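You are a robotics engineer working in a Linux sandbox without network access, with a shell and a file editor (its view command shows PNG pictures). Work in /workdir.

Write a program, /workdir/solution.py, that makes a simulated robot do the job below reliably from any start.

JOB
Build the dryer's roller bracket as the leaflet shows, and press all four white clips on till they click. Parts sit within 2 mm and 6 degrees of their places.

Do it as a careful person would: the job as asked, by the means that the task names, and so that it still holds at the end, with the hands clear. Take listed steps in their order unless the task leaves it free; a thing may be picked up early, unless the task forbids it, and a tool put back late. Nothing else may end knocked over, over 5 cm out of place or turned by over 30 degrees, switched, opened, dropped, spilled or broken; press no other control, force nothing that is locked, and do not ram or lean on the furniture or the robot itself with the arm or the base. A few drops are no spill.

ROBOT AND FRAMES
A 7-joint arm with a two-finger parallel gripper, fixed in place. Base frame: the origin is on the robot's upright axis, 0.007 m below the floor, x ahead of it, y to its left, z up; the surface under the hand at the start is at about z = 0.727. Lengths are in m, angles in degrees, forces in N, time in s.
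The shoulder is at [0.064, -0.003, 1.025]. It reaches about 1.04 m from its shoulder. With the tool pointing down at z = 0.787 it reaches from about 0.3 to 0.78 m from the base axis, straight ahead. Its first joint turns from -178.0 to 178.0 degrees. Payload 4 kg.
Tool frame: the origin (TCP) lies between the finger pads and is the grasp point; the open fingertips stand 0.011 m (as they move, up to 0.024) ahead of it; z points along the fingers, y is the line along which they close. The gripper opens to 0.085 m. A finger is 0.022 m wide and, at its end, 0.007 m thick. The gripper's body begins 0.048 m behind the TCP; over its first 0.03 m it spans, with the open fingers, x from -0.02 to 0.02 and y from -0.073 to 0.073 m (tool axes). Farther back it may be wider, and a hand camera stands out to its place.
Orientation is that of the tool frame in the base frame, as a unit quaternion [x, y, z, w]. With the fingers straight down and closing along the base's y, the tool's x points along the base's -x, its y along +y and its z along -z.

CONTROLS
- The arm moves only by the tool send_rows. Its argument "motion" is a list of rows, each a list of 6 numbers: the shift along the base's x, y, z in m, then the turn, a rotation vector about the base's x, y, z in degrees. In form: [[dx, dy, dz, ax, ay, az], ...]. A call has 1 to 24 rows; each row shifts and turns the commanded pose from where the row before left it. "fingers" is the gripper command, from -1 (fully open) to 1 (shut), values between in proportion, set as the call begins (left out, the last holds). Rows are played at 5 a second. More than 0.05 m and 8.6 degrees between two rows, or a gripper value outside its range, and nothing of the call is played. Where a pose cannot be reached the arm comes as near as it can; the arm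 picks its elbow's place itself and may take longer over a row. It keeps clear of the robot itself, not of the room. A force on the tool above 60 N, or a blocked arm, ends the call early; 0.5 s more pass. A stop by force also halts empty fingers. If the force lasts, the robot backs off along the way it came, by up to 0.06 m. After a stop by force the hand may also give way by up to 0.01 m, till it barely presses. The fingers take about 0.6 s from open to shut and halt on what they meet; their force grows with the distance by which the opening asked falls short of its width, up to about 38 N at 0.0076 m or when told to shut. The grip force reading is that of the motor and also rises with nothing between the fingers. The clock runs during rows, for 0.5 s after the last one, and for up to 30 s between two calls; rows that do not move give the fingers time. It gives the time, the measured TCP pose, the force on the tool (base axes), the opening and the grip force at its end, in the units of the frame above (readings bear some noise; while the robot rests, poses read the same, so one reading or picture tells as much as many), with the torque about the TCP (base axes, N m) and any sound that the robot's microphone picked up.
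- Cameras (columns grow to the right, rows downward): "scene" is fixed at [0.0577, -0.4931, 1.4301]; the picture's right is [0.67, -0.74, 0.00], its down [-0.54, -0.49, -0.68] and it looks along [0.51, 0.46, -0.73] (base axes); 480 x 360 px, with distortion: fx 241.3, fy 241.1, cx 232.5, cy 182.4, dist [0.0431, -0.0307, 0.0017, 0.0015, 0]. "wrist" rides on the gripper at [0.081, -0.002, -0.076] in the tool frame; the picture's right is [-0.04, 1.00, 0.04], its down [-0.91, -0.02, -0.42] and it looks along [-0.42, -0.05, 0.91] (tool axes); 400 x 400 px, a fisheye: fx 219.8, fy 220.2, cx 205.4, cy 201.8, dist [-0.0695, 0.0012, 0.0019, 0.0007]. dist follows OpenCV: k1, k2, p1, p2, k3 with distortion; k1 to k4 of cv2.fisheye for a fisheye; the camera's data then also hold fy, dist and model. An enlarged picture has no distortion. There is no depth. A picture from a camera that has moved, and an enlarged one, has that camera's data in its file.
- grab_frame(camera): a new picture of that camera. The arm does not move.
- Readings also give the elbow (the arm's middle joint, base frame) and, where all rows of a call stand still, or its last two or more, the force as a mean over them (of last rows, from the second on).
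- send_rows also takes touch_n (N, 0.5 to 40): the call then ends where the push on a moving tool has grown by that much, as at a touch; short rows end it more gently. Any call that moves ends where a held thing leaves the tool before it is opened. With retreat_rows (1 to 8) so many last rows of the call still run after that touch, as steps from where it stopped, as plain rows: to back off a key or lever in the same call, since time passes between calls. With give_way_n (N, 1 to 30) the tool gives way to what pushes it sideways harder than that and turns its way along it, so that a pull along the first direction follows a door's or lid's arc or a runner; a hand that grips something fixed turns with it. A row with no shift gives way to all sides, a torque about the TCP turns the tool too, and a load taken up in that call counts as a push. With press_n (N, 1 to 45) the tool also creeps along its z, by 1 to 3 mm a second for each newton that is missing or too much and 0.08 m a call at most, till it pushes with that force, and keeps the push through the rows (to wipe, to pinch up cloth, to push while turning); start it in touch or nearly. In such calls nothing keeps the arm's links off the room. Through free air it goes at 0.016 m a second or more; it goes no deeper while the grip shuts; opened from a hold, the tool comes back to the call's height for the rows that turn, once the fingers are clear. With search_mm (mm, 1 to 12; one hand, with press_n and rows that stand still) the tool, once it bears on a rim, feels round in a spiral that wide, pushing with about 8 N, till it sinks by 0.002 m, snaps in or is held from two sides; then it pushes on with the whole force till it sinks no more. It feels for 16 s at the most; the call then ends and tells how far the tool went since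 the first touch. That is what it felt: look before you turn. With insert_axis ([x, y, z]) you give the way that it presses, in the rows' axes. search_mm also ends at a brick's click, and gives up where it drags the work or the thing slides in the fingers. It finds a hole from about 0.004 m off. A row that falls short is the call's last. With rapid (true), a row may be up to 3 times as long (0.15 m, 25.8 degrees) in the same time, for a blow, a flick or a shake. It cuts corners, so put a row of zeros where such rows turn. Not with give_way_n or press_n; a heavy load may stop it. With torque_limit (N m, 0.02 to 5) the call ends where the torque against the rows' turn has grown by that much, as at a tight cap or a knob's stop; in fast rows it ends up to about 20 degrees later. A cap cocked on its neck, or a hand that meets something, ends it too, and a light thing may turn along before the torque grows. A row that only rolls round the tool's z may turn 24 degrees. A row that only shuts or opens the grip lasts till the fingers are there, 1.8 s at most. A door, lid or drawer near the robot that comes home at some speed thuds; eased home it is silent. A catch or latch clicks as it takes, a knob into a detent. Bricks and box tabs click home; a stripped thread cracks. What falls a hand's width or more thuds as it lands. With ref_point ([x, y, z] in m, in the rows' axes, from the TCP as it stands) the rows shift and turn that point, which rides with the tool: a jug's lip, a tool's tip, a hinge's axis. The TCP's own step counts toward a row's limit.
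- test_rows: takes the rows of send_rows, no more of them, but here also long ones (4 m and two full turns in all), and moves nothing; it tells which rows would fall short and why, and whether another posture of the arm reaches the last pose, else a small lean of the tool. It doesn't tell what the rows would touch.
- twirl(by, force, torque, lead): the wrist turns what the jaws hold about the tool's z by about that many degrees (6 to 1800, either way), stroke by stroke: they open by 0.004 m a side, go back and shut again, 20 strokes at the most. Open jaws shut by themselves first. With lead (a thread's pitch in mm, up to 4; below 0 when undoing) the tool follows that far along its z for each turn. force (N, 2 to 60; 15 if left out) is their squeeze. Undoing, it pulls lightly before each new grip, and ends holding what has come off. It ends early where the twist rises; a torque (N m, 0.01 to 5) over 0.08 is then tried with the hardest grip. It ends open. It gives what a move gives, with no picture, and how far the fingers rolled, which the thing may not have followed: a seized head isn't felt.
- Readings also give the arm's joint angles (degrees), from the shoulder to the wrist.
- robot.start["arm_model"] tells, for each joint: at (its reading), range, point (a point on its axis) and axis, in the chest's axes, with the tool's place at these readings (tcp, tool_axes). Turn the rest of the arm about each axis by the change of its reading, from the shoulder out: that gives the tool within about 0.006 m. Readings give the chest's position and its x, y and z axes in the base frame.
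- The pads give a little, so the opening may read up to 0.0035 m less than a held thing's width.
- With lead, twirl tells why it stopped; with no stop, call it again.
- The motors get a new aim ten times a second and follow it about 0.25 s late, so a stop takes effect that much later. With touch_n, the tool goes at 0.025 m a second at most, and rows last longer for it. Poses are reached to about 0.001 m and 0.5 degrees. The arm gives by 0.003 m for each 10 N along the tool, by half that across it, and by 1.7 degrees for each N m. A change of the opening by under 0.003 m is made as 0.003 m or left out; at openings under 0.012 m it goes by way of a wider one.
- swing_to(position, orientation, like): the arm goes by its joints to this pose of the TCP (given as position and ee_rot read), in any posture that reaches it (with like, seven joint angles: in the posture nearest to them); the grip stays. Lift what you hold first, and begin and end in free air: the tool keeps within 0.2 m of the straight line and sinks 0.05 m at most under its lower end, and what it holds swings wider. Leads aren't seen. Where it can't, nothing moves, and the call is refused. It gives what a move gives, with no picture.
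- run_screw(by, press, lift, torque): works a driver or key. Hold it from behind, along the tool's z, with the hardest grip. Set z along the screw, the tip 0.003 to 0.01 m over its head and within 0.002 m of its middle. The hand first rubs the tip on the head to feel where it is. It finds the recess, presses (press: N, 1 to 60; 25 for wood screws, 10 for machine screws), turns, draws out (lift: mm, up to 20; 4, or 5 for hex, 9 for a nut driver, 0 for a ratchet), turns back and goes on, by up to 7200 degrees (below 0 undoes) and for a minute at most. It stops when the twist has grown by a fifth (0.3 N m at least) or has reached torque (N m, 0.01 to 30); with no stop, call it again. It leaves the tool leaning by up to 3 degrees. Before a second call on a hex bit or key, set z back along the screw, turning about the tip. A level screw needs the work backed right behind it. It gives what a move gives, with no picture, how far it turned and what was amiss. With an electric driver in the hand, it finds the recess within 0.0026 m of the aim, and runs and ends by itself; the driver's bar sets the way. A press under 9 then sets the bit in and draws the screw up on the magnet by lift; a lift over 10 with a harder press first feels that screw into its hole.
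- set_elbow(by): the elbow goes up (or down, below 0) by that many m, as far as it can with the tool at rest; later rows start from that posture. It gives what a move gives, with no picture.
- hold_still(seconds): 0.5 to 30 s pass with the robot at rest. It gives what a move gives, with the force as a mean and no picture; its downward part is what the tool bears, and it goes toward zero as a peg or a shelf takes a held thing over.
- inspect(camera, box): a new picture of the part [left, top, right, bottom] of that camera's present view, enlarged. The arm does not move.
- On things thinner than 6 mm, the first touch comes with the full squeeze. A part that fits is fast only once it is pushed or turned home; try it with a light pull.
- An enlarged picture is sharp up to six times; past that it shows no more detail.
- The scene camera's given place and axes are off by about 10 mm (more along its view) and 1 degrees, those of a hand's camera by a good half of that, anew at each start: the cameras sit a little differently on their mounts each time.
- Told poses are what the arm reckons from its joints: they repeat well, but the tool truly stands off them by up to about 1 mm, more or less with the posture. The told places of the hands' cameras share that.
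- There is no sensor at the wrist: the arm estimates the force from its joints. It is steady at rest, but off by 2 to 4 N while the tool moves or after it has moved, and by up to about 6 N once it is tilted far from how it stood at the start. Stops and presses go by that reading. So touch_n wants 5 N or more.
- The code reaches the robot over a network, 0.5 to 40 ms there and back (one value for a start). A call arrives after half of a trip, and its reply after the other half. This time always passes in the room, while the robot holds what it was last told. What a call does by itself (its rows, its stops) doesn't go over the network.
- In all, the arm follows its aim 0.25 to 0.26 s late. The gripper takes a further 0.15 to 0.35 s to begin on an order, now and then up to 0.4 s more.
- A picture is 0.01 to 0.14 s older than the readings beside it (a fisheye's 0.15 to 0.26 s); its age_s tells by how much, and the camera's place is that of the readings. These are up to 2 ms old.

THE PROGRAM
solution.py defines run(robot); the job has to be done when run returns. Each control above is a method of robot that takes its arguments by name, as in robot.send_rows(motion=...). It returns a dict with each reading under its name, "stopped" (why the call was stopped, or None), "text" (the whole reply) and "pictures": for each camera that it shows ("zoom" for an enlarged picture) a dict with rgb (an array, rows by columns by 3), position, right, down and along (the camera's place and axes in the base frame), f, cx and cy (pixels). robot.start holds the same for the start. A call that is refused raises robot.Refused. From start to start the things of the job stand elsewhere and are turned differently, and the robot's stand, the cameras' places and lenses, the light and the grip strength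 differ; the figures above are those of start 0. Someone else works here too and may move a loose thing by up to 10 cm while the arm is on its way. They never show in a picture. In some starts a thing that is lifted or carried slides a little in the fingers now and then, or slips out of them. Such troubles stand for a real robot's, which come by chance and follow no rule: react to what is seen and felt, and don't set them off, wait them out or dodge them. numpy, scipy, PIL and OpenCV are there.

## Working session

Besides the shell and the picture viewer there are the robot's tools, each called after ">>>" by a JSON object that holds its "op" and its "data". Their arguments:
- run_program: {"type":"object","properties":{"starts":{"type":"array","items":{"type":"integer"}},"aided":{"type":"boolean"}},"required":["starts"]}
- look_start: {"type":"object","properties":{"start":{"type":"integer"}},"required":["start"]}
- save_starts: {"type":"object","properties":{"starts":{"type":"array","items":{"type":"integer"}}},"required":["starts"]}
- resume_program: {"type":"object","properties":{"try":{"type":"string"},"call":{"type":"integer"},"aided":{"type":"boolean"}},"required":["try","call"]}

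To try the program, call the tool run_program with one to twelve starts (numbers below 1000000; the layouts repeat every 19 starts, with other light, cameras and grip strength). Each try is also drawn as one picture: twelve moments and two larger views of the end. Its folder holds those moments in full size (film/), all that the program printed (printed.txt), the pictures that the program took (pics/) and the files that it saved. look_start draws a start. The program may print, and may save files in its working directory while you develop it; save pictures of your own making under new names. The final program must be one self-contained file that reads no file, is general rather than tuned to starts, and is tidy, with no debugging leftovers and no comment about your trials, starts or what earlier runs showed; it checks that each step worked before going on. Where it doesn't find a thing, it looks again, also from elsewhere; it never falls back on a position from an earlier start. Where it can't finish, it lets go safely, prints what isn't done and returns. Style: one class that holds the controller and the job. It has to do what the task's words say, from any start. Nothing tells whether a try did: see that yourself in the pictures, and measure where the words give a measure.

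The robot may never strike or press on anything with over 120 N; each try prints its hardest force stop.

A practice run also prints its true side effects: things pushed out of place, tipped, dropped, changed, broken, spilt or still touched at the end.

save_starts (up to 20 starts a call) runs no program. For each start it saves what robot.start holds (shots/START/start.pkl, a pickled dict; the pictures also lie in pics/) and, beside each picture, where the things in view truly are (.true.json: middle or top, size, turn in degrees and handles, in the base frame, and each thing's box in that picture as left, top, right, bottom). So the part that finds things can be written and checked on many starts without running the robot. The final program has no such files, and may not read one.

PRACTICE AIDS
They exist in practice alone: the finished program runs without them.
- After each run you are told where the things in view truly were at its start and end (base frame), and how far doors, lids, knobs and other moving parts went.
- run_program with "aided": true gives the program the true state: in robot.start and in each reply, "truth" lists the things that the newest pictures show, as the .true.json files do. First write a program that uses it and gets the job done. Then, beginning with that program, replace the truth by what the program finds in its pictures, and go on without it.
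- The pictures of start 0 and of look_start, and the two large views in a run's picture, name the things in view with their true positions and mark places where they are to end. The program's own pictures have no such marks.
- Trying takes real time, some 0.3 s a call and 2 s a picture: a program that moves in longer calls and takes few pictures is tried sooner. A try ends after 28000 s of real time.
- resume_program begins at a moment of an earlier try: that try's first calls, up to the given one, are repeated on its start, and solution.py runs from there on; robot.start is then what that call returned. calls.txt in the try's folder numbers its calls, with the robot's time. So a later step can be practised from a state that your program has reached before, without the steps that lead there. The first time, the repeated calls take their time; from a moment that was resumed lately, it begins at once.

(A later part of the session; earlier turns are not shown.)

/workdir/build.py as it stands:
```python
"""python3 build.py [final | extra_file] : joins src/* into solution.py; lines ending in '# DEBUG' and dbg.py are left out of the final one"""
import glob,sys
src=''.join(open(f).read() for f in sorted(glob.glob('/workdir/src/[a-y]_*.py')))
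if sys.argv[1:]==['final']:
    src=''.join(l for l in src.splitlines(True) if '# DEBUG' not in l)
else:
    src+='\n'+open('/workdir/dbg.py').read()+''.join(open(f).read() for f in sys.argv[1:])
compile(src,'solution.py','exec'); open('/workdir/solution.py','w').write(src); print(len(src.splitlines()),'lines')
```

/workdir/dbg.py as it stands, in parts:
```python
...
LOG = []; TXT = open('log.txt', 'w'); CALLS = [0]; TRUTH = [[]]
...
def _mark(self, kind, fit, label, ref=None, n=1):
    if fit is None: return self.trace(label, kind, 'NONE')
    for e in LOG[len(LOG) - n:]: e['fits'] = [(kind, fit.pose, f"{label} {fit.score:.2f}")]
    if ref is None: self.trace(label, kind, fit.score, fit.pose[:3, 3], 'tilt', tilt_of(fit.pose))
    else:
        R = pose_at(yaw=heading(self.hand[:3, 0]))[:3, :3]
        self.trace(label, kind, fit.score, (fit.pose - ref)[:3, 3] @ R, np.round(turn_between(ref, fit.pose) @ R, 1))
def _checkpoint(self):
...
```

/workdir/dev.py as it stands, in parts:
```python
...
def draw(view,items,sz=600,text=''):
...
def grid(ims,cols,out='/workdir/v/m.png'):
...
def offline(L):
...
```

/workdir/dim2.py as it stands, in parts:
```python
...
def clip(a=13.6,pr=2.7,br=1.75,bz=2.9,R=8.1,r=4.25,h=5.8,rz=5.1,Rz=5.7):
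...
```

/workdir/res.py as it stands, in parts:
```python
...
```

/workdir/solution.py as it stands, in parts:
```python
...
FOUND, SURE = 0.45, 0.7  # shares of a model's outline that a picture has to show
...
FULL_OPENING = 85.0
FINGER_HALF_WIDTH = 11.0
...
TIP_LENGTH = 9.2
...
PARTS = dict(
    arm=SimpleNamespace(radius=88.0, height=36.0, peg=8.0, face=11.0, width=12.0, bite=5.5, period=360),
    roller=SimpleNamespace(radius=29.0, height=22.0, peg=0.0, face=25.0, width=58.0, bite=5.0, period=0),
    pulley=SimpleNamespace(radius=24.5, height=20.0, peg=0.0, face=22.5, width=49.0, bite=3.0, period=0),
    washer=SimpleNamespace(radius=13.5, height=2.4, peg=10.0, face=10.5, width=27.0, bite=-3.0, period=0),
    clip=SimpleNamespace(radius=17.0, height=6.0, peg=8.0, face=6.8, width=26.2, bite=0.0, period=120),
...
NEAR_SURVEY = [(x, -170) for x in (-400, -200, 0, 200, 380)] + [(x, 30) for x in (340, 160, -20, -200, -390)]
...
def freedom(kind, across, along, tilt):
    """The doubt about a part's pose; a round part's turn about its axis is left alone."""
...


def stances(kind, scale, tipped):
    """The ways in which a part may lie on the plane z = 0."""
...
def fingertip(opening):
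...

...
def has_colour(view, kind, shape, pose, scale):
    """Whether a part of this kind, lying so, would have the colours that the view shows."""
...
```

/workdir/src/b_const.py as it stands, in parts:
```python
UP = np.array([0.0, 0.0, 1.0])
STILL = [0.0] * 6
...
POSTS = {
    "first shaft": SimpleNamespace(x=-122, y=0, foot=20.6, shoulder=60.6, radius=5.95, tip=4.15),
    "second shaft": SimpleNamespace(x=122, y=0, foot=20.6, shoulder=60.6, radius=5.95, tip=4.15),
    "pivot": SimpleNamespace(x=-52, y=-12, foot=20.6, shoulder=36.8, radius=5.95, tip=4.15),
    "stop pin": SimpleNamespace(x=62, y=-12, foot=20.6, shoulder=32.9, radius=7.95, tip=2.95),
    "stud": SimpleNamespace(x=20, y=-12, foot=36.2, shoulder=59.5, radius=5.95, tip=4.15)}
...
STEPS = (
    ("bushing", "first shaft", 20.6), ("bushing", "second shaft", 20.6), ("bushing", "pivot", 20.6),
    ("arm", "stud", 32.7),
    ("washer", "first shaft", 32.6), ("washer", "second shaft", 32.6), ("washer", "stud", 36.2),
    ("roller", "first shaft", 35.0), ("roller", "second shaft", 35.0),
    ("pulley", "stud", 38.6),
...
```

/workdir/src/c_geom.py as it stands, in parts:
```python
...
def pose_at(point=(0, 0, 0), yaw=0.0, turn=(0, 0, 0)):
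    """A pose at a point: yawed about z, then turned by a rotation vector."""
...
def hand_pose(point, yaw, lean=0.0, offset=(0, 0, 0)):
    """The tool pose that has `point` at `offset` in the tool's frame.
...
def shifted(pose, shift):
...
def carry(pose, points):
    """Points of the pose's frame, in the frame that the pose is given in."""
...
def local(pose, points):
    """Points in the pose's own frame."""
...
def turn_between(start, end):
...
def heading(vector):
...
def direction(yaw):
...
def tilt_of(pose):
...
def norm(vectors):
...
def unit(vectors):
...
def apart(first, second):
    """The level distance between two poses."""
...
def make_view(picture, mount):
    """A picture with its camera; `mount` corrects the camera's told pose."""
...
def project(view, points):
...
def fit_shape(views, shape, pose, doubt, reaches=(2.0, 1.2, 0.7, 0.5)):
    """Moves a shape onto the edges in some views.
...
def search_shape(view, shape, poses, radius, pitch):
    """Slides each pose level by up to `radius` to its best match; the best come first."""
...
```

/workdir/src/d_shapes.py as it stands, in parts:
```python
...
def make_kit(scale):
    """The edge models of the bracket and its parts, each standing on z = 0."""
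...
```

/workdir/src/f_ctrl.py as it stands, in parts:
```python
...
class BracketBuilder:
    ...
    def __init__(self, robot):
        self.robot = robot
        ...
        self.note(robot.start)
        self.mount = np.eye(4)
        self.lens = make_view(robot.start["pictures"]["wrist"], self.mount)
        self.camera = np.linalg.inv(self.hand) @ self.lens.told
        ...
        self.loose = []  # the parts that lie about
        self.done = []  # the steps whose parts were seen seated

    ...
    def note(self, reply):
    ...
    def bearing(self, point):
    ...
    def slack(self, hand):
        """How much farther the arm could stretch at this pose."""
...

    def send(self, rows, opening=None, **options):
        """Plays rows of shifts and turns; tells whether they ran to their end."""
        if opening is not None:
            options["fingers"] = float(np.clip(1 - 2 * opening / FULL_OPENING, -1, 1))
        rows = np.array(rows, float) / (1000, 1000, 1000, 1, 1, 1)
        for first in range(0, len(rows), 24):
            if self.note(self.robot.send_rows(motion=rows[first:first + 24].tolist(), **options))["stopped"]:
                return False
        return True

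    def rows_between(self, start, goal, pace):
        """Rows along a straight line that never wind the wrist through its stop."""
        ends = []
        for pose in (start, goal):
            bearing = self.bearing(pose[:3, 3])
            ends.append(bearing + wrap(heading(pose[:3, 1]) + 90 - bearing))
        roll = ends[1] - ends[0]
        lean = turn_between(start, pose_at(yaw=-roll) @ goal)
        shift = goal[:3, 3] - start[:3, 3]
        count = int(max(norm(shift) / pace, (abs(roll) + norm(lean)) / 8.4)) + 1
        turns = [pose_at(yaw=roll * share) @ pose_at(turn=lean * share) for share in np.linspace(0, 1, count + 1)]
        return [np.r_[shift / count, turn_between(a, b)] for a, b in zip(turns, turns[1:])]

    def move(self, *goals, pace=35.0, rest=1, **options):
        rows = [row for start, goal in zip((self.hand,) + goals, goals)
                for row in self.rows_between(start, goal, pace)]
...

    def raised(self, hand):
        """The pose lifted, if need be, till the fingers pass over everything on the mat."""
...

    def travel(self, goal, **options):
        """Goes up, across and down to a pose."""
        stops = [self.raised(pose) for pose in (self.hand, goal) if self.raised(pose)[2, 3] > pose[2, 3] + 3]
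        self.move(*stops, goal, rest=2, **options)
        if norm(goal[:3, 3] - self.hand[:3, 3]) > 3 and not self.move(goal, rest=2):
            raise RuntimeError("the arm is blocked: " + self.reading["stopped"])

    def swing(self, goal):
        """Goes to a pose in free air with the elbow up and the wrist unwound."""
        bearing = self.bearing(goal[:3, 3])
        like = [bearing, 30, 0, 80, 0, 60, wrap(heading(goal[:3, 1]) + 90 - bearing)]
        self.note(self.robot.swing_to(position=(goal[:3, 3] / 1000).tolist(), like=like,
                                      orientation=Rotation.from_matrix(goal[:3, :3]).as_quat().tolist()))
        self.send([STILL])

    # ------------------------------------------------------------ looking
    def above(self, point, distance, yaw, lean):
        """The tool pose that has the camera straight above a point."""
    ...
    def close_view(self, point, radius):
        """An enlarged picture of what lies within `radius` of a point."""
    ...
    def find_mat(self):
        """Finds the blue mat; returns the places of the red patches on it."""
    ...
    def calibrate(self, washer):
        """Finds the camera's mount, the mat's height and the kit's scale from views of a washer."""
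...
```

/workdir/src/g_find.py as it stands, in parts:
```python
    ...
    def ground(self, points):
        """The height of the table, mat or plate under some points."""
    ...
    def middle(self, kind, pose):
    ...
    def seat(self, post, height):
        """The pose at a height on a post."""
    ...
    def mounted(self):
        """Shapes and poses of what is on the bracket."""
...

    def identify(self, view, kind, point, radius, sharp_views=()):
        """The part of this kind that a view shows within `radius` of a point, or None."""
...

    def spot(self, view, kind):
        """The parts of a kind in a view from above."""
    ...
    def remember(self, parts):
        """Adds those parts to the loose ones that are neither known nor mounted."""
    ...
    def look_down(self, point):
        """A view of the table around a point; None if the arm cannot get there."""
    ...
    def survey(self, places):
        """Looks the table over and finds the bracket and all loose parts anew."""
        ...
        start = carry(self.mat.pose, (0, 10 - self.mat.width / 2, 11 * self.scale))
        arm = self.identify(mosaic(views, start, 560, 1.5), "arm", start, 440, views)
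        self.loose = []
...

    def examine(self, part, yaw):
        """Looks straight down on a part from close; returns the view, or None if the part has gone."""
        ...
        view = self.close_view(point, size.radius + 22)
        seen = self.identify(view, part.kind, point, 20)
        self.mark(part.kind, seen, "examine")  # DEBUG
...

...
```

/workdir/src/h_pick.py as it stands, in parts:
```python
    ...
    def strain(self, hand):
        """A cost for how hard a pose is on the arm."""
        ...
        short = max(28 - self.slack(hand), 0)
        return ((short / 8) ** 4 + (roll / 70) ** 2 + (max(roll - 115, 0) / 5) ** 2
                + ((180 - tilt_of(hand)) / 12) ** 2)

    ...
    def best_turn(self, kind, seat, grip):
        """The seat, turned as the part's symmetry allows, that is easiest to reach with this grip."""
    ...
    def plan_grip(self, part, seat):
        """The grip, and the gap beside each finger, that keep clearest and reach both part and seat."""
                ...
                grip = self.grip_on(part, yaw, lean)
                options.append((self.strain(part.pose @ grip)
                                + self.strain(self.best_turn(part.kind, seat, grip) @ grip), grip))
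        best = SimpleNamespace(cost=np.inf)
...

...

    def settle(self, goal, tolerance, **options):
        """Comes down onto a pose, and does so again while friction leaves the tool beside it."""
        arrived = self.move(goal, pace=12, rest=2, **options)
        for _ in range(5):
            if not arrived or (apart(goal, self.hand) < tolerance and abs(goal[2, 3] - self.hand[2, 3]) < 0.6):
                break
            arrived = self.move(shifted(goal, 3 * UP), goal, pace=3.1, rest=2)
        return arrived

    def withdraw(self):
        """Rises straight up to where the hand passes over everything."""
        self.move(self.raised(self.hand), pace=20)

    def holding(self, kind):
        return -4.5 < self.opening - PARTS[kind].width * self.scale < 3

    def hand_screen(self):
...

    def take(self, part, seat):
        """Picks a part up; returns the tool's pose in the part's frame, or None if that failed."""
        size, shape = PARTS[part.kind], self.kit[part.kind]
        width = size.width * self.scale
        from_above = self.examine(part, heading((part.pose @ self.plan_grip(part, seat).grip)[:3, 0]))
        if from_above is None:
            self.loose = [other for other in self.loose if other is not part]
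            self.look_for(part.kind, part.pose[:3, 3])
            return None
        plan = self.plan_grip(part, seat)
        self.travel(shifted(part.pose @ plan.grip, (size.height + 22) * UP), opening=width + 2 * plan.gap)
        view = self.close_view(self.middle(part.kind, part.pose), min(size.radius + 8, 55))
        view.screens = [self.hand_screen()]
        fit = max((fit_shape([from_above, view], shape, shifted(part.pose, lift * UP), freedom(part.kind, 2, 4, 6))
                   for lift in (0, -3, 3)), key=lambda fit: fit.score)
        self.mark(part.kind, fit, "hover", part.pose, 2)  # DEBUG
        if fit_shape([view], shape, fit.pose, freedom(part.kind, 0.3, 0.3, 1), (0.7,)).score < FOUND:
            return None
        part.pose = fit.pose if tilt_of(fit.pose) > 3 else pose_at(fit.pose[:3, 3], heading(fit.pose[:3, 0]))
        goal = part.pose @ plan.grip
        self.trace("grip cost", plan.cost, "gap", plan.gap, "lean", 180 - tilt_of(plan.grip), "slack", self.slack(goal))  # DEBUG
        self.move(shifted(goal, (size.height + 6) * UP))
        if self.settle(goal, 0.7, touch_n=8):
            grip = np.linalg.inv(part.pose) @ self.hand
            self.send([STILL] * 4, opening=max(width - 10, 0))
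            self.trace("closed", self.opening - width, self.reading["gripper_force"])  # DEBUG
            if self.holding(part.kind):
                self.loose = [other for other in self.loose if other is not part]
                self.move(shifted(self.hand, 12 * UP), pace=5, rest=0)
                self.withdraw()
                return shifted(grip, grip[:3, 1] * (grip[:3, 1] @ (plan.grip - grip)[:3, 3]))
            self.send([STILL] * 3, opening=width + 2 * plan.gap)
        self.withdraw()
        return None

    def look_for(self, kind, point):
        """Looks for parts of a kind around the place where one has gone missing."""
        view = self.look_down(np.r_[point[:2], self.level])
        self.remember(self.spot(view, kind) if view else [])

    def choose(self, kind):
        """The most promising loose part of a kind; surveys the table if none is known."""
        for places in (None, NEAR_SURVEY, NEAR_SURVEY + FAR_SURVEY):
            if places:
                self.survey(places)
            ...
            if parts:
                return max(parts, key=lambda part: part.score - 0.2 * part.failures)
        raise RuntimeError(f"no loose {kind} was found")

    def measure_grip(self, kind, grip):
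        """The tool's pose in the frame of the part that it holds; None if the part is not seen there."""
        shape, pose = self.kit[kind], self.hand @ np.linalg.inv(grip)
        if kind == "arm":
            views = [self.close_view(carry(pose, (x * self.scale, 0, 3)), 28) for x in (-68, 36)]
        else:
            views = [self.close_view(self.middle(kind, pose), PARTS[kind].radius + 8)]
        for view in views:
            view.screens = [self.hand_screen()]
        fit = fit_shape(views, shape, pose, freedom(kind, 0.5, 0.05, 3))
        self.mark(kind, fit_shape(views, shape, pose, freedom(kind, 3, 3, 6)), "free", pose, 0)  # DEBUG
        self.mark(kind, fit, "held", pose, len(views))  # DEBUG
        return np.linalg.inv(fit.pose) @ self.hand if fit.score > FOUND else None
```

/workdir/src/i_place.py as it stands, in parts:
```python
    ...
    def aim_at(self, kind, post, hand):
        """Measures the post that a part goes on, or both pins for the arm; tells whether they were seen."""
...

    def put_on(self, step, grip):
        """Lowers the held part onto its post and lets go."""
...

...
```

```bash
cd /workdir && cat > body.py <<'E'
def job(b):
    b.withdraw()
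    post='second shaft'
    p=b.seat(post,60)[:3,3]
    b.travel(b.raised(b.above(p,0,0,0)))
    def shot(tag):
        v=make_view(b.robot.inspect(camera='wrist',box=box)['pictures']['zoom'],b.mount); LOG[-1]['tag']=tag; LOG[-1]['p']=p
    b.lens.pose=b.hand@b.camera@b.mount; u=project(b.lens,p).astype(int).tolist(); box=[u[0]-34,u[1]-34,u[0]+34,u[1]+34]
    shot('start')
    for k in range(6): b.send([[0,0,3,0,0,0],[0,0,-3,0,0,0],STILL,STILL]); shot('wiggle')
    for k in range(2): b.send([STILL]*8); shot('still')
    for k in range(4): b.send([[0,0,3,0,0,0]]+[[0,0,-.5,0,0,0]]*6+[STILL]*6); shot('slow')
    for ax in (0,1):
        for d in (.3,.3,.3,.3,-.3,-.3,-.3,-.3):
            r=[0]*6; r[ax]=d; b.send([r,STILL,STILL]); shot(f'{ax}:{d}')
E
python3 res.py 010_start0 401 body.py
```

```text
1192 lines
checkpoints [80, 108, 135, 167, 192, 221, 247, 276, 300, 323, 350, 378, 404, 430, 462, 489] using 378
```

>>> {"op": "resume_program", "data": {"try": "010_start0", "call": 401}}

```text
start 0: the program ran to its end; ended at 585 s after 59 calls; force stops 0; side effects: none; picture: runs/013_start0/film.png
truly, at the start (base frame, m): dryer roller bracket middle [0.695, 0.145, 0.773], turned -92.0 degrees; bronze bushing middle [0.458, 0.371, 0.733], turned -18.0 degrees; red fiber washer middle [0.535, 0.36, 0.75], turned 86.0 degrees; black drum roller middle [0.457, 0.5, 0.738], turned -71.0 degrees; red fiber washer middle [0.534, 0.426, 0.75], turned -88.0 degrees; bronze bushing middle [0.576, 0.04, 0.745], turned -29.0 degrees; red fiber washer middle [0.543, -0.048, 0.75], turned 85.0 degrees; black drum roller middle [0.6, -0.198, 0.75], turned -72.0 degrees; red fiber washer middle [0.543, -0.112, 0.75], turned 94.0 degrees; bronze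 bushing middle [0.594, 0.478, 0.745], turned 43.0 degrees; idler arm middle [0.547, 0.15, 0.765], turned 103.0 degrees; red fiber washer middle [0.536, 0.292, 0.75], turned -72.0 degrees; yellow idler pulley middle [0.466, 0.237, 0.737], turned 70.0 degrees; white retaining clip middle [0.601, 0.425, 0.75], turned -73.0 degrees; white retaining clip middle [0.61, -0.106, 0.75], turned -82.0 degrees; white retaining clip middle [0.529, 0.491, 0.75], turned -83.0 degrees
truly, at the end (base frame, m): dryer roller bracket middle [0.695, 0.146, 0.773], turned -92.0 degrees; red fiber washer middle [0.699, 0.265, 0.796], turned 68.0 degrees; black drum roller middle [0.699, 0.265, 0.785], turned -73.0 degrees; red fiber washer middle [0.691, 0.027, 0.796], turned 82.0 degrees; black drum roller middle [0.691, 0.026, 0.785], turned -14.0 degrees; idler arm middle [0.686, 0.143, 0.791], turned -93.0 degrees; yellow idler pulley middle [0.685, 0.125, 0.789], turned 57.0 degrees; white retaining clip middle [0.601, 0.425, 0.75], turned -73.0 degrees; white retaining clip middle [0.703, 0.265, 0.803], turned -91.0 degrees; white retaining clip middle [0.529, 0.491, 0.75], turned -83.0 degrees; white retaining clip middle [0.54, -0.179, 0.75], turned -104.0 degrees; dryer parts board middle [0.651, 0.159, 0.741], turned -89.0 degrees; small red t-shirt middle [0.654, -0.339, 0.766], its own corners (two of the hem, then the upper outer ends) [[0.576, -0.344, 0.734], [0.637, -0.336, 0.734], [0.698, -0.426, 0.741], [0.585, -0.276, 0.733]], the middle of its top edge [0.747, -0.359, 0.734], 18% lying open; leaflet middle [0.926, -0.189, 0.86], turned -89.0 degrees; white wash tub middle [0.656, -0.347, 0.758], turned -89.0 degrees
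built 585
```

```bash
cd /workdir && cat > aim1.py <<'E'
from dev import *
L=pickle.load(open(sorted(glob.glob('runs/*'))[-1]+'/log.pkl','rb')); d=L['log']; kit=make_kit(L['scale']); f0=None
for e in d:
    v=make_view(e['pic'],L['mount'])
    f=fit_shape([v],kit['washer'],f0 if f0 is not None else pose_at(e['p']-3*UP),(3,3,0,0,0,0),(3,2,1,.5,.5))
    if f0 is None: f0=f.pose; p0=np.array(e['reading']['position']); c0=v.pose
    print(e['tag'].ljust(7),'hand',((np.array(e['reading']['position'])-p0)*1000).round(1),'turn',turn_between(c0,v.pose).round(2),'seen',(f.pose-f0)[:2,3].round(2))
E
python3 aim1.py
```

```text
start   hand [0. 0. 0.] turn [0. 0. 0.] seen [0. 0.]
wiggle  hand [ 0.7 -1.2 -0.5] turn [-0.03  0.02  0.01] seen [-0.1  -0.39]
wiggle  hand [ 0.4 -0.1 -0.4] turn [-0.02  0.02  0.01] seen [ 0.1  -0.31]
wiggle  hand [ 0.5 -0.1 -0.1] turn [-0.02  0.01  0.  ] seen [ 0.11 -0.25]
wiggle  hand [ 0.8 -0.1  0.1] turn [-0.02  0.01  0.  ] seen [ 0.1  -0.24]
wiggle  hand [ 0.7 -0.1 -0.8] turn [-0.02  0.03  0.  ] seen [ 0.1  -0.23]
wiggle  hand [ 0.5 -0.1 -0.2] turn [-0.02  0.01  0.  ] seen [ 0.04 -0.2 ]
still   hand [ 0.5 -0.2 -0.2] turn [-0.02  0.01  0.  ] seen [ 0.1  -0.19]
still   hand [ 0.5 -0.2 -0.2] turn [-0.02  0.01  0.  ] seen [ 0.1  -0.19]
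slow    hand [ 0.6 -0.4  0.5] turn [-0.04  0.01  0.01] seen [ 0.04 -0.31]
slow    hand [ 0.7 -0.4  0.2] turn [-0.03  0.01  0.02] seen [ 0.05 -0.31]
slow    hand [ 0.5 -0.4  0.6] turn [-0.04  0.01  0.02] seen [ 0.11 -0.29]
slow    hand [ 0.6 -0.3 -0.5] turn [-0.03 -0.    0.02] seen [-0.21 -0.25]
0:0.3   hand [ 0.6 -0.4 -0.6] turn [-0.03  0.    0.02] seen [-0.21 -0.21]
0:0.3   hand [ 0.6 -0.3 -0.6] turn [-0.03  0.    0.02] seen [-0.21 -0.22]
0:0.3   hand [ 0.6 -0.3 -0.6] turn [-0.03  0.    0.02] seen [-0.21 -0.22]
0:0.3   hand [ 1.5 -0.5 -0.5] turn [-0.03  0.01  0.01] seen [-0.23 -0.48]
0:-0.3  hand [ 1.5 -0.5 -0.5] turn [-0.03  0.01  0.01] seen [-0.18 -0.44]
0:-0.3  hand [ 1.5 -0.5 -0.5] turn [-0.03  0.01  0.01] seen [-0.19 -0.44]
0:-0.3  hand [ 0.8 -0.9 -0.3] turn [-0.01 -0.01 -0.01] seen [ 0.04 -0.26]
0:-0.3  hand [ 0.8 -0.9 -0.5] turn [-0.02  0.   -0.01] seen [ 0.01 -0.34]
1:0.3   hand [ 0.3 -0.2 -0.2] turn [-0.02 -0.01  0.02] seen [-0.   -0.47]
1:0.3   hand [ 0.3 -0.2 -0.3] turn [-0.02  0.    0.02] seen [-0.   -0.42]
1:0.3   hand [ 0.8  0.4 -0.3] turn [-0.01  0.    0.  ] seen [ 0.   -0.44]
1:0.3   hand [ 0.8  0.4 -0.2] turn [-0.01 -0.01  0.  ] seen [-0.01 -0.44]
1:-0.3  hand [ 0.8  0.4 -0.2] turn [-0.01 -0.01  0.  ] seen [-0.02 -0.45]
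1:-0.3  hand [ 0.8  0.4 -0.2] turn [-0.01 -0.01  0.01] seen [-0.02 -0.36]
1:-0.3  hand [ 0.8  0.4 -0.2] turn [-0.01 -0.01  0.  ] seen [-0.01 -0.46]
1:-0.3  hand [ 0.2 -0.2 -0.4] turn [-0.02 -0.01  0.02] seen [ 0.01 -0.3 ]
```

```bash
cd /workdir && cat > t1.py <<'E'
from dev import *
L=pickle.load(open('runs/010_start0/log.pkl','rb')); d=L['log']; kit=make_kit(L['scale']); s=L['scale']
v=make_view(d[45]['pic'],L['mount']); P=d[45]['fits'][0][1]
print('hand z',d[45]['reading']['position'][2]*1000,'arm z',P[2,3],'hole top',carry(P,np.array([-72,0,3.5])*s))
def back(v,u,z):
    r=v.pose[:3,:3]@np.r_[(np.array(u)-v.centre)/v.focal,1]; return v.pose[:3,3]+r*(z-v.pose[2,3])/r[2]
a,b=[back(v,(np.array(u)-(480,0))/1.2,P[2,3]+3.5*s) for u in ((617,119),(815,167))]; print('width if level',norm(a-b)/s)
grid([draw(make_view(d[i]['pic'],L['mount']),[(kit[k],p) for k,p,_ in d[i]['fits']],600) for i in (45,41,42)],3)
E
python3 t1.py
```

```text
hand z 828.3000000000001 arm z 798.7811806681585 hole top [684.14 196.09 797.84]
width if level 26.69780792235191
```

View /workdir/v/m.png

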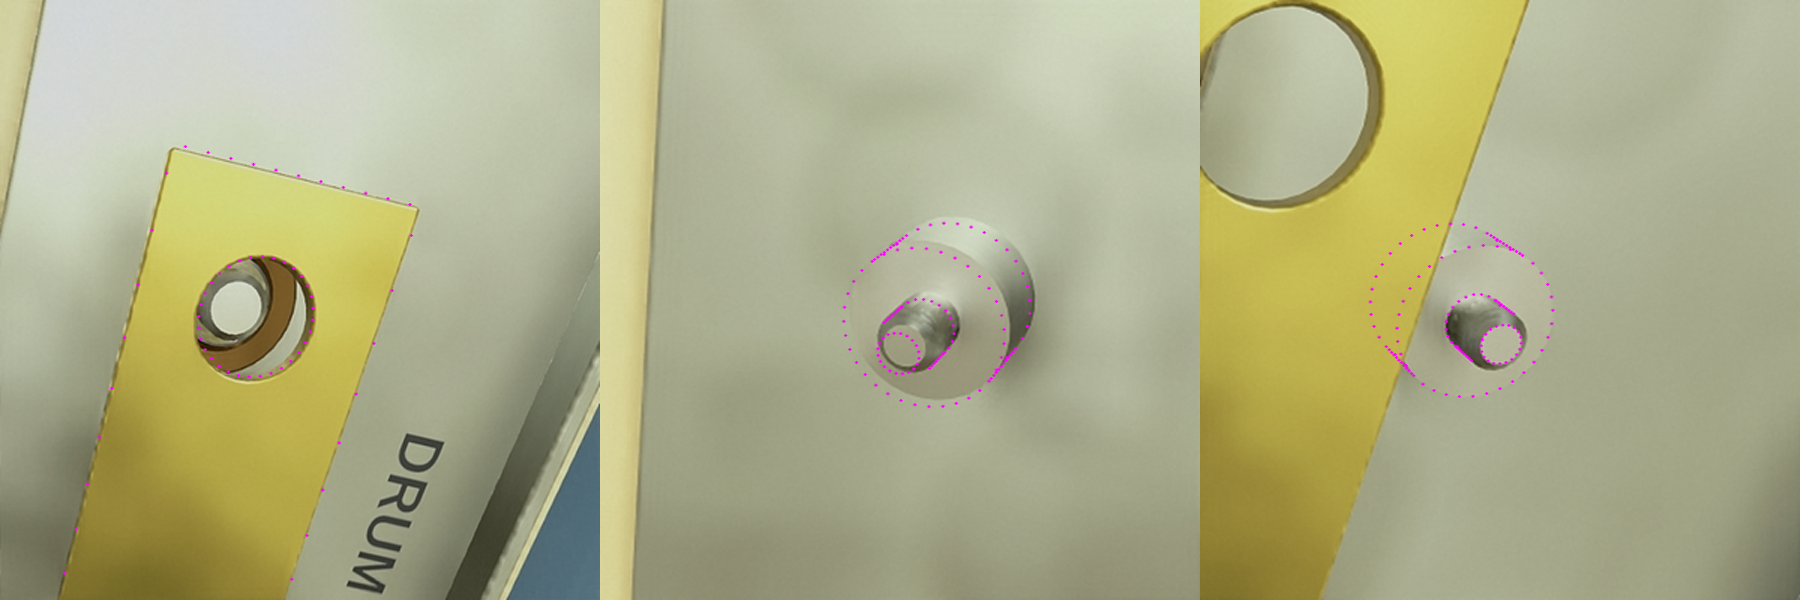

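```bash
cd /workdir && cat > t2.py <<'E'
from dev import *
for run in sorted(glob.glob('runs/'+sys.argv[1])):
  L=pickle.load(open(run+'/log.pkl','rb')); d=L['log']; kit=make_kit(L['scale']); s=L['scale']; b=offline(L)
  idx=[i for i,e in enumerate(d) if e['tag']=='measure_post']; out=[]
  for i in idx[::2]:
    name,P,_=d[i]['fits'][0]; b.bracket=P; b.done=STEPS[:sum(c<d[i]['call'] for c in L['states'])]
    A=np.zeros((3,3));B=np.zeros(3);R=[];sc=[]
    for e in d[i:i+2]:
        v=make_view(e['pic'],L['mount']); v.screens=b.mounted()
        m=search_shape(v,kit[name],[P],5,.25)[0]
        f=fit_shape([v],kit[name],m.pose,(2,2,0,0,0,0),(.6,.5,.4)); sc+=[m.score,f.score]
        p=carry(f.pose,np.array([POSTS[name].x,POSTS[name].y,POSTS[name].shoulder])*s); u=unit(p-v.pose[:3,3]); M=np.eye(3)-np.outer(u,u); A+=M;B+=M@p;R.append((M,p))
    x=np.linalg.solve(A,B); print(i,name[:6],np.round(sc,2),'miss',(2*R[0][0]@(R[0][1]-x)).round(2),'vs joint',(x-b.seat(name,POSTS[name].shoulder)[:3,3]).round(2),x.round(1))
E
python3 t2.py 010_start0 | sed 's/  */ /g'
```

```text
23 first [0.62 0.89 0.48 0.79] miss [-0.18 -0.09 0.06] vs joint [-0.04 0.09 -0.23] [698.6 264.6 798.5]
29 second [0.69 0.95 0.54 0.85] miss [ 0.05 -0. -0.02] vs joint [-0. -0.01 0.02] [689.9 26.4 798.4]
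35 pivot [0.62 0.92 0.57 0.86] miss [ 0.38 0.09 -0.09] vs joint [ 0.07 -0.19 -0.64] [684.5 196.3 774.7]
41 stop p [0.48 0.8 0.28 0.58] miss [-0.14 0.64 -0.16] vs joint [ 0.29 0.14 -1.03] [680.6 85.7 771.1]
43 pivot [0.68 0.94 0.69 0.89] miss [ 0.16 -0.69 0.18] vs joint [-0.43 -0.1 -1.46] [684.6 196.8 774.8]
50 first [0.61 0.94 0.58 0.91] miss [ 0.35 0.18 -0.12] vs joint [ 0.1 -0.2 -0.67] [698.2 264.7 797.6]
56 second [0.63 0.93 0.52 0.88] miss [ 0.12 -0. -0.03] vs joint [-0.01 -0.03 0.02] [689.9 26.4 798.1]
62 stud [0.49 0.7 0.36 0.49] miss [ 0.55 0.12 -0.16] vs joint [ 0.31 -0.66 1.99] [684.6 125.6 799.4]
68 first [0.65 0.95 0.64 0.91] miss [ 0.36 0.18 -0.13] vs joint [ 0.11 -0.16 -0.57] [698.2 264.7 797.6]
74 second [0.71 0.97 0.56 0.88] miss [ 0.19 -0.01 -0.05] vs joint [-0.02 -0.06 0.07] [689.8 26.2 797.5]
80 stud [0.66 0.9 0.47 0.62] miss [ 0.14 0.03 -0.04] vs joint [ 0.75 -0.76 2.41] [684.2 125.9 799. ]
86 first [0.48 0.85 0.41 0.7 ] miss [-0.13 -0.07 0.04] vs joint [-0.01 0.06 -0.15] [698.4 264.8 797.7]
92 second [0.55 0.94 0.4 0.62] miss [ 0.38 -0.02 -0.11] vs joint [ 0.02 -0.27 0.75] [689.9 26.2 798.6]
98 first [0.69 0.92 0.6 0.9 ] miss [ 0.74 0.38 -0.26] vs joint [ 0.25 -0.27 -1.07] [698.2 264.3 797.5]
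104 second [0.65 0.89 0.49 0.81] miss [ 0.47 0.24 -0.15] vs joint [ 0.21 0.06 -0.07] [690.4 26.7 798.4]
110 pivot [0.69 0.91 0.53 0.79] miss [ 0.45 0.23 -0.13] vs joint [-0.04 -0.18 0.48] [684.8 196.8 775. ]
116 stud [0.64 0.83 0.49 0.64] miss [ 0.19 0.1 -0.06] vs joint [-0.32 1.36 1.76] [686.1 125.7 799.2]
```

```bash
cd /workdir && python3 -c "
import pickle;print(pickle.load(open('shots/0/start.pkl','rb'))['arm_model']['range'])"
cat > ed.py <<'E'
import re
def sub(f,old,new):
    s=open('/workdir/src/'+f).read(); assert s.count(old)==1,(f,old,s.count(old)); open('/workdir/src/'+f,'w').write(s.replace(old,new))
def fn(f,name,new):
    """replace a function or method (with its decorator left alone)"""
    s=open('/workdir/src/'+f).read(); m=re.search(r'^( *)def '+name+r'\(.*?\n(?=\n*(?:\1[^ \n]|[^ \n]|\Z))',s,re.S|re.M); assert m,name
    open('/workdir/src/'+f,'w').write(s[:m.start()]+new.lstrip('\n')+s[m.end():])
def add(f,new): open('/workdir/src/'+f,'a').write(new)
E
python3 - <<'E'
from ed import *
add('c_geom.py','''

def triangulate(views, shape, poses, anchor):
    """Slides a shape onto each view by itself, then puts its `anchor` where the sight lines meet."""
    fits = [fit_shape([view], shape, pose, (2, 2, 0.1, 0, 0, 0), (0.8, 0.5, 0.4)) for view, pose in zip(views, poses)]
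    points = [carry(fit.pose, anchor) for fit in fits]
    rays = [unit(point - view.pose[:3, 3]) for view, point in zip(views, points)]
    across = [np.eye(3) - np.outer(ray, ray) for ray in rays]
    meeting = np.linalg.solve(sum(across), sum(matrix @ point for matrix, point in zip(across, points)))
    return SimpleNamespace(pose=shifted(fits[0].pose, meeting - points[0]), score=min(fit.score for fit in fits),
                           miss=float(2 * norm(across[0] @ (meeting - points[0]))))
''')
sub('f_ctrl.py','''        self.mount = np.eye(4)
        self.lens''','''        self.aim = self.hand  # the commanded pose
        self.mount = np.eye(4)
        self.lens''')
fn('f_ctrl.py','send','''
    def send(self, rows, opening=None, **options):
        """Plays rows of shifts and turns; tells whether they ran to their end."""
        if opening is not None:
            options["fingers"] = float(np.clip(1 - 2 * opening / FULL_OPENING, -1, 1))
        rows = np.array(rows, float)
        for row in rows:
            self.aim = pose_at(self.aim[:3, 3] + row[:3], turn=row[3:]) @ shifted(self.aim, -self.aim[:3, 3])
        for first in range(0, len(rows), 24):
            motion = rows[first:first + 24] / (1000, 1000, 1000, 1, 1, 1)
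            if self.note(self.robot.send_rows(motion=motion.tolist(), **options))["stopped"]:
                self.aim = self.hand
                return False
        return True

    def trim_aim(self):
        """Corrects the record of the commanded pose by a reading in free air, which scatters round it."""
        error = (self.hand - self.aim)[:3, 3]
        share = 0.3 if norm(error) < 1.5 else 1.0
        self.aim = (pose_at(self.aim[:3, 3] + share * error, turn=share * turn_between(self.aim, self.hand))
                    @ shifted(self.aim, -self.aim[:3, 3]))
''')
sub('f_ctrl.py','zip((self.hand,) + goals','zip((self.aim,) + goals')
fn('f_ctrl.py','travel','''
    def travel(self, goal, **options):
        """Goes up, across and down to a pose, and comes to rest there."""
        for _ in range(3):
            stops = [self.raised(pose) for pose in (self.aim, goal)
                     if self.raised(pose)[2, 3] > pose[2, 3] + 3 and apart(self.aim, goal) > 5]
            if self.move(*stops, goal, rest=5, **options):
                self.trim_aim()
                if norm((goal - self.hand)[:3, 3]) < 2:
                    return
            elif "left the tool" in self.reading["text"]:
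                self.lost_at = self.hand[:3, 3]
            else:
                raise RuntimeError("the arm is blocked: " + self.reading["stopped"])
''')
sub('f_ctrl.py','''        self.send([STILL])
''','''        self.send([STILL] * 3)
        self.aim = self.hand
''')
sub('f_ctrl.py','''                self.move(goal, rest=2)
            edges''','''                self.move(goal, rest=5)
            edges''')
sub('f_ctrl.py','''        self.done = []''','''        self.lost_at = None  # where the hand was when a part slipped out of it
        self.done = []''')
fn('g_find.py','identify','''
    def identify(self, view, kind, point, radius, floors=(), sharp_views=()):
        """The part of this kind that a view shows within `radius` of a point, or None.

        It may stand on the ground, on its peg, or at one of the heights in `floors`.
        """
        shape, best = self.kit[kind], None
        floors = [*floors, self.ground(point) + PARTS[kind].peg * self.scale, self.ground(point)]
        floors = [z for index, z in enumerate(floors) if all(abs(z - other) > 3 for other in floors[:index])]
        for tipped in (False, True):
            poses = [shifted(stance, (*point[:2], z)) for z in floors[:1 if sharp_views else None]
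                     for stance in stances(kind, self.scale, tipped)]
            if not poses or (best and best.score > SURE):
                break
            for match in search_shape(view, shape, poses, radius, 2.0 if radius > 100 else 0.7)[:6]:
                fit = fit_shape(sharp_views or [view], shape, match.pose, freedom(kind, 3, 4, 4))
                if fit.score > (best.score + 0.03 * tipped if best else FOUND) \\
                        and has_colour(view, kind, shape, fit.pose, self.scale):
                    best = SimpleNamespace(kind=kind, pose=fit.pose, score=fit.score, failures=0, stray=False)
        return best
''')
sub('g_find.py','"arm", start, 440, views)','"arm", start, 440, sharp_views=views)')
sub('g_find.py','''part.kind, point, 20)''','''part.kind, point, 20, [part.pose[2, 3]])''')
fn('g_find.py','measure_post','''
    def post_view(self, name, hand, offset, radius):
        """A view of a post from a camera that is `offset` from it, forward and to the left."""
        point = self.seat(name, POSTS[name].shoulder)[:3, 3]
        eye = point + pose_at(yaw=heading(hand[:3, 0]))[:3, :2] @ offset
        self.travel(self.raised(shifted(hand, eye - (hand @ self.camera @ self.mount)[:3, 3])))
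        view = self.close_view(point, radius)
        view.screens = self.mounted() + [self.hand_screen()]
        return view

    def measure_post(self, name, hand):
        """Looks at a post from two sides and moves the bracket's pose onto it; tells whether it was seen."""
        shape, anchor = self.kit[name], local(self.bracket, self.seat(name, POSTS[name].shoulder + 4)[:3, 3])
        for forward, aside in ((35, 55), (5, 60)):
            views = [self.post_view(name, hand, (forward, side), 20) for side in (-aside, aside)]
            poses = [search_shape(view, shape, [self.bracket], 8, 0.25)[0].pose for view in views]
            fit = triangulate(views, shape, poses, anchor)
            self.mark(name, fit, "post", self.bracket, 2)  # DEBUG
            if fit.score > 0.35 and fit.miss < 1.2 and abs((fit.pose - self.bracket)[2, 3]) < 3:
                self.bracket = fit.pose
                return True
        return False
''')
sub('h_pick.py','(max(roll - 115, 0) / 5) ** 2','(max(roll - 140, 0) / 5) ** 2')
sub('h_pick.py','''                options.append((self.strain(part.pose @ grip)
''','''                droop = 6 * grip[1, 1] ** 2 * (part.kind == "arm")
                options.append((droop + self.strain(part.pose @ grip)
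''')
fn('h_pick.py','settle','''
    def settle(self, goal, tolerance, **options):
        """Comes down onto a pose, and does so again while friction leaves the tool beside it."""
        arrived = self.move(goal, pace=12, rest=2, **options)
        for _ in range(3):
            if not arrived or (apart(goal, self.hand) < tolerance and abs((goal - self.hand)[2, 3]) < 0.8):
                break
            if (self.hand - goal)[2, 3] > 1.6:
                return False
            self.trim_aim()
            arrived = self.move(shifted(goal, 3 * UP + 1.5 * (goal - self.hand)[:3, 3]), goal, pace=6, rest=2)
        return arrived
''')
fn('h_pick.py','withdraw','''
    def withdraw(self):
        """Rises straight up to where the hand passes over everything."""
        for _ in range(2):
            if self.move(self.raised(self.aim), pace=20):
                break
''')
fn('h_pick.py','take','''
    def take(self, part, seat):
        """Picks a part up; returns the tool's pose in the part's frame, or None if that failed."""
        size, shape = PARTS[part.kind], self.kit[part.kind]
        width = size.width * self.scale
        from_above = self.examine(part, heading((part.pose @ self.plan_grip(part, seat).grip)[:3, 0]))
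        if from_above is None:
            self.forget(part)
            self.look_for(part.kind, part.pose[:3, 3])
            return None
        plan = self.plan_grip(part, seat)
        self.travel(shifted(part.pose @ plan.grip, (size.height + 22) * UP), opening=width + 2 * plan.gap)
        views = [from_above, self.close_view(self.middle(part.kind, part.pose), min(size.radius + 8, 55))]
        views[1].screens = [self.hand_screen()]
        fit = max((fit_shape(views, shape, shifted(part.pose, lift * UP), freedom(part.kind, 2, 4, 6))
                   for lift in (0, -3, 3)), key=lambda fit: fit.score)
        pose = fit.pose if tilt_of(fit.pose) > 5 else pose_at(fit.pose[:3, 3], heading(fit.pose[:3, 0]))
        fit = triangulate(views, shape, [pose, pose], size.height / 2 * self.scale * UP)
        self.mark(part.kind, fit, "hover", part.pose, 2)  # DEBUG
        if fit.score < FOUND:
            return None
        part.pose, goal = fit.pose, fit.pose @ plan.grip
        self.trace("plan", plan.cost, "gap", plan.gap, "lean", 180 - tilt_of(plan.grip), "slack", self.slack(goal))  # DEBUG
        self.move(shifted(goal, (size.height + 6) * UP))
        if self.settle(goal, 0.8, touch_n=8):
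            self.send([STILL] * 4, opening=max(width - 10, 0))
            self.trace("closed", self.opening - width, self.reading["gripper_force"])  # DEBUG
            if self.holding(part.kind):
                grip = np.linalg.inv(part.pose) @ self.hand
                self.forget(part)
                self.move(shifted(self.aim, 12 * UP), pace=5, rest=0)
                self.withdraw()
                return shifted(grip, grip[:3, 1] * (grip[:3, 1] @ (plan.grip - grip)[:3, 3]))
            self.send([STILL] * 3, opening=width + 2 * plan.gap)
        self.withdraw()
        return None

    def forget(self, part):
        self.loose = [other for other in self.loose if other is not part]
''')
fn('h_pick.py','look_for','''
    def look_for(self, kind, point):
        """Looks for parts of a kind around the place where one has gone missing."""
        view = self.look_down(np.r_[point[:2], self.level])
        parts = self.spot(view, kind) if view else []
        for part in parts:
            part.stray = True
        self.remember(parts)
''')
sub('h_pick.py','part.score - 0.2 * part.failures','part.score + 0.5 * part.stray - 0.2 * part.failures')
fn('h_pick.py','measure_grip','''
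    def measure_grip(self, kind, grip):
        """The tool's pose in the frame of the part that it holds; None if the part is not seen there."""
        shape, pose = self.kit[kind], self.hand @ np.linalg.inv(grip)
        if kind == "arm":
            views = [self.close_view(carry(pose, (x * self.scale, 0, 3)), 32) for x in (-64, 24)]
        else:
            views = [self.close_view(self.middle(kind, pose), PARTS[kind].radius + 10)]
        for view in views:
            view.screens = [self.hand_screen()]
        fit = fit_shape(views, shape, pose, freedom(kind, 0.5, 0.05, 3 * (kind == "arm")))
        self.mark(kind, fit, "held", pose, len(views))  # DEBUG
        swung = [pose_at(pose[:3, 3] + rise * UP, turn=angle * self.hand[:3, 1]) @ shifted(pose, -pose[:3, 3])
                 for rise in (0, -5) for angle in (0, -8, 8, -18, 18)]
        slid = max((fit_shape(views, shape, match.pose, freedom(kind, 3, 3, 6))
                    for match in search_shape(views[0], shape, swung, 10, 0.4)[:4]), key=lambda fit: fit.score)
        self.mark(kind, slid, "free", pose, 0)  # DEBUG
        if slid.score > fit.score + (0.2 if apart(fit.pose, pose) < 1.1 else -0.05):
            fit = slid
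            self.mark(kind, fit, "SLID", pose, len(views))  # DEBUG
        return np.linalg.inv(fit.pose) @ self.hand if fit.score > 0.35 else None
''')
s=open('src/i_place.py').read()
s=s[:s.index('    def put_on')]+'''    def feel_in(self, start, depth):
        """Sinks by `depth` while circling, so that a bore slips over its post; tells whether it did."""
        for radius, sunk in ((1.0, 0.0), (2.0, 0.8)):
            path = [shifted(start, radius * (0.2 + 0.8 * share) * direction(1260 * share) - depth * max(share, sunk) * UP)
                    for share in np.linspace(0, 1, 21)]
            self.move(*path, shifted(start, -depth * UP), rest=2)
            short = (self.hand - start)[2, 3] + depth
            self.trace("feel", radius, (self.hand - self.aim)[:3, 3], self.reading["ft_force"])  # DEBUG
            if short < 1.2:
                return True
        return False

    def put_on(self, step, grip):
        """Lowers the held part onto its post."""
        kind, post, height = step
        turn = np.linalg.inv(self.seat(post, height)) @ self.best_turn(kind, self.seat(post, height), grip)
        if not self.aim_at(kind, post, self.seat(post, height) @ turn @ grip):
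            raise RuntimeError("post not seen")
        shoulder = POSTS["pivot" if kind == "arm" else post].shoulder
        rim = shoulder + TIP_LENGTH * (kind == "clip")
        for _ in range(3):
            self.travel(self.seat(post, shoulder + TIP_LENGTH + 14) @ turn @ grip)
            grip = self.measure_grip(kind, grip) if self.holding(kind) else None
            if grip is None:
                return
            self.move(self.seat(post, shoulder + TIP_LENGTH + 5) @ turn @ grip, pace=12)
            start = self.seat(post, rim + 1) @ turn @ grip
            if self.settle(start, 0.5, touch_n=8) and self.feel_in(start, 4.5):
                break
        tips = carry(grip, [(side, 0, fingertip(self.opening)) for side in (-FINGER_HALF_WIDTH, FINGER_HALF_WIDTH)])
        goal = self.seat(post, height + 0.3 + max(1 - tips[:, 2].min(), 0)) @ turn @ grip
        drop = (goal - self.aim)[2, 3]
        arrived = self.move(shifted(self.aim, np.r_[(self.hand - self.aim)[:2, 3], drop]), pace=5, rest=2, touch_n=10)
        self.trace("lowered", arrived, (self.hand - goal)[:3, 3], self.reading["ft_force"])  # DEBUG

    def press_clip(self, post, height):
        """Presses on a clip's hub, a fingertip on each side of the post; tells whether it clicked."""
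        hub = self.seat(post, height + PARTS["clip"].height)[:3, 3]
        start = min((hand_pose(hub + 4 * UP, self.bearing(hub), lean, (-FINGER_HALF_WIDTH * np.sign(lean), 0, fingertip(11)))
                     for lean in (0, 8, 14, 20, 26)), key=self.strain)
        self.travel(shifted(start, 10 * UP), opening=11)
        self.settle(start, 0.5)
        clicked = False
        for _ in range(20):
            force = np.array(self.reading["ft_force"])
            if clicked or force[2] > 50 or apart(self.hand, start) > 4:
                break
            self.send([np.r_[force[:2] / 6 * (force[2] > 5), -min(3, (56 - force[2]) / 4), 0, 0, 0], STILL, STILL])
            clicked = any(word in str(self.reading.get("heard")) for word in ("snap", "click"))
            self.trace("press", (self.hand - start)[:3, 3], self.reading["ft_force"], self.reading.get("heard"))  # DEBUG
        self.move(start, pace=6)
        self.send([STILL] * 2, opening=20)
        return clicked

    def sits(self, step, post):
        """Looks whether the step's part sits in its place on a post; one that hangs higher counts as loose."""
        kind, _, height = step
        view = self.post_view(post, self.aim, (80, 0), min(PARTS[kind].radius, 29) + 22)
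        match = search_shape(view, self.kit[post], [self.bracket], 4, 0.25)[0]
        view.screens.append((self.kit[kind], self.seat(*step[1:])))
        fit = fit_shape([view], self.kit[post], match.pose, (1, 1, 0, 0, 0, 0), (0.8, 0.5, 0.4))
        self.mark(post, fit, "tip", self.bracket, 0)  # DEBUG
        seat = self.seat(*step[1:])
        view.screens[-1] = (self.kit[post], self.bracket)
        fit = fit_shape([view], self.kit[kind], seat, freedom(kind, 0.3, 1, 0))
        self.mark(kind, fit, "seated", seat)  # DEBUG
        if fit.score > FOUND and (fit.pose - seat)[2, 3] < 1.8 + 2 * (kind == "clip"):
            return True
        top = self.seat(post, POSTS[post].shoulder + TIP_LENGTH)[2, 3]
        hung = self.identify(view, kind, seat[:3, 3], 6, np.arange(top, seat[2, 3], -4))
        self.mark(kind, hung, "HUNG", seat)  # DEBUG
        if hung:
            hung.stray = True
            self.loose.append(hung)
        return False

    def mount_part(self, step):
        kind, post, height = step
        for _ in range(8):
            self.trace("=====", step)  # DEBUG
            part = self.choose(kind)
            grip = self.take(part, self.seat(post, height))
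            if grip is None:
                part.failures += 1
                continue
            self.lost_at = None if self.holding(kind) else self.hand[:3, 3]
            if self.holding(kind):
                self.put_on(step, grip)
            self.send([STILL] * 3, opening=PARTS[kind].width * self.scale + 10)
            self.withdraw()
            if all(self.sits(step, pin) for pin in (("pivot", "stop pin") if kind == "arm" else (post,))):
                return
            self.look_for(kind, self.hand[:3, 3] if self.lost_at is None else self.lost_at)
        raise RuntimeError(f"the {kind} would not go on")

    def assemble(self):
        for step in STEPS[len(self.done):]:
            self.mount_part(step)
            if step[0] == "clip":
                self.press_clip(*step[1:])
                self.sits(step, step[1])
            self.done.append(step)
            self.checkpoint()  # DEBUG

    def build(self):
        washers = self.find_mat()
        if not any(self.calibrate(washer) for washer in sorted(washers, key=lambda point: abs(norm((point - self.shoulder)[:2]) - 540))):
            raise RuntimeError("the camera could not be calibrated")
        if (self.mat.pose[:3, 3] - self.shoulder) @ self.mat.pose[:3, 1] < 0:
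            self.mat.pose = self.mat.pose @ pose_at(yaw=180)
        self.survey(NEAR_SURVEY)
        self.checkpoint()  # DEBUG
        self.assemble()
'''
open('src/i_place.py','w').write(s)
s=open('dbg.py').read().replace("np.round(turn_between(ref, fit.pose) @ R, 1))","f'miss {fit.miss:.2f}' if hasattr(fit, 'miss') else np.round(turn_between(ref, fit.pose) @ R, 1))")
open('dbg.py','w').write(s)
E
python3 build.py && python3 -m pyflakes solution.py 2>/dev/null | head
```

```text
[[-175.0, 175.0], [-126.0, 126.0], [-175.0, 175.0], [2.0, 145.0], [-175.0, 175.0], [-117.0, 117.0], [-175.0, 175.0]]
1272 lines
```

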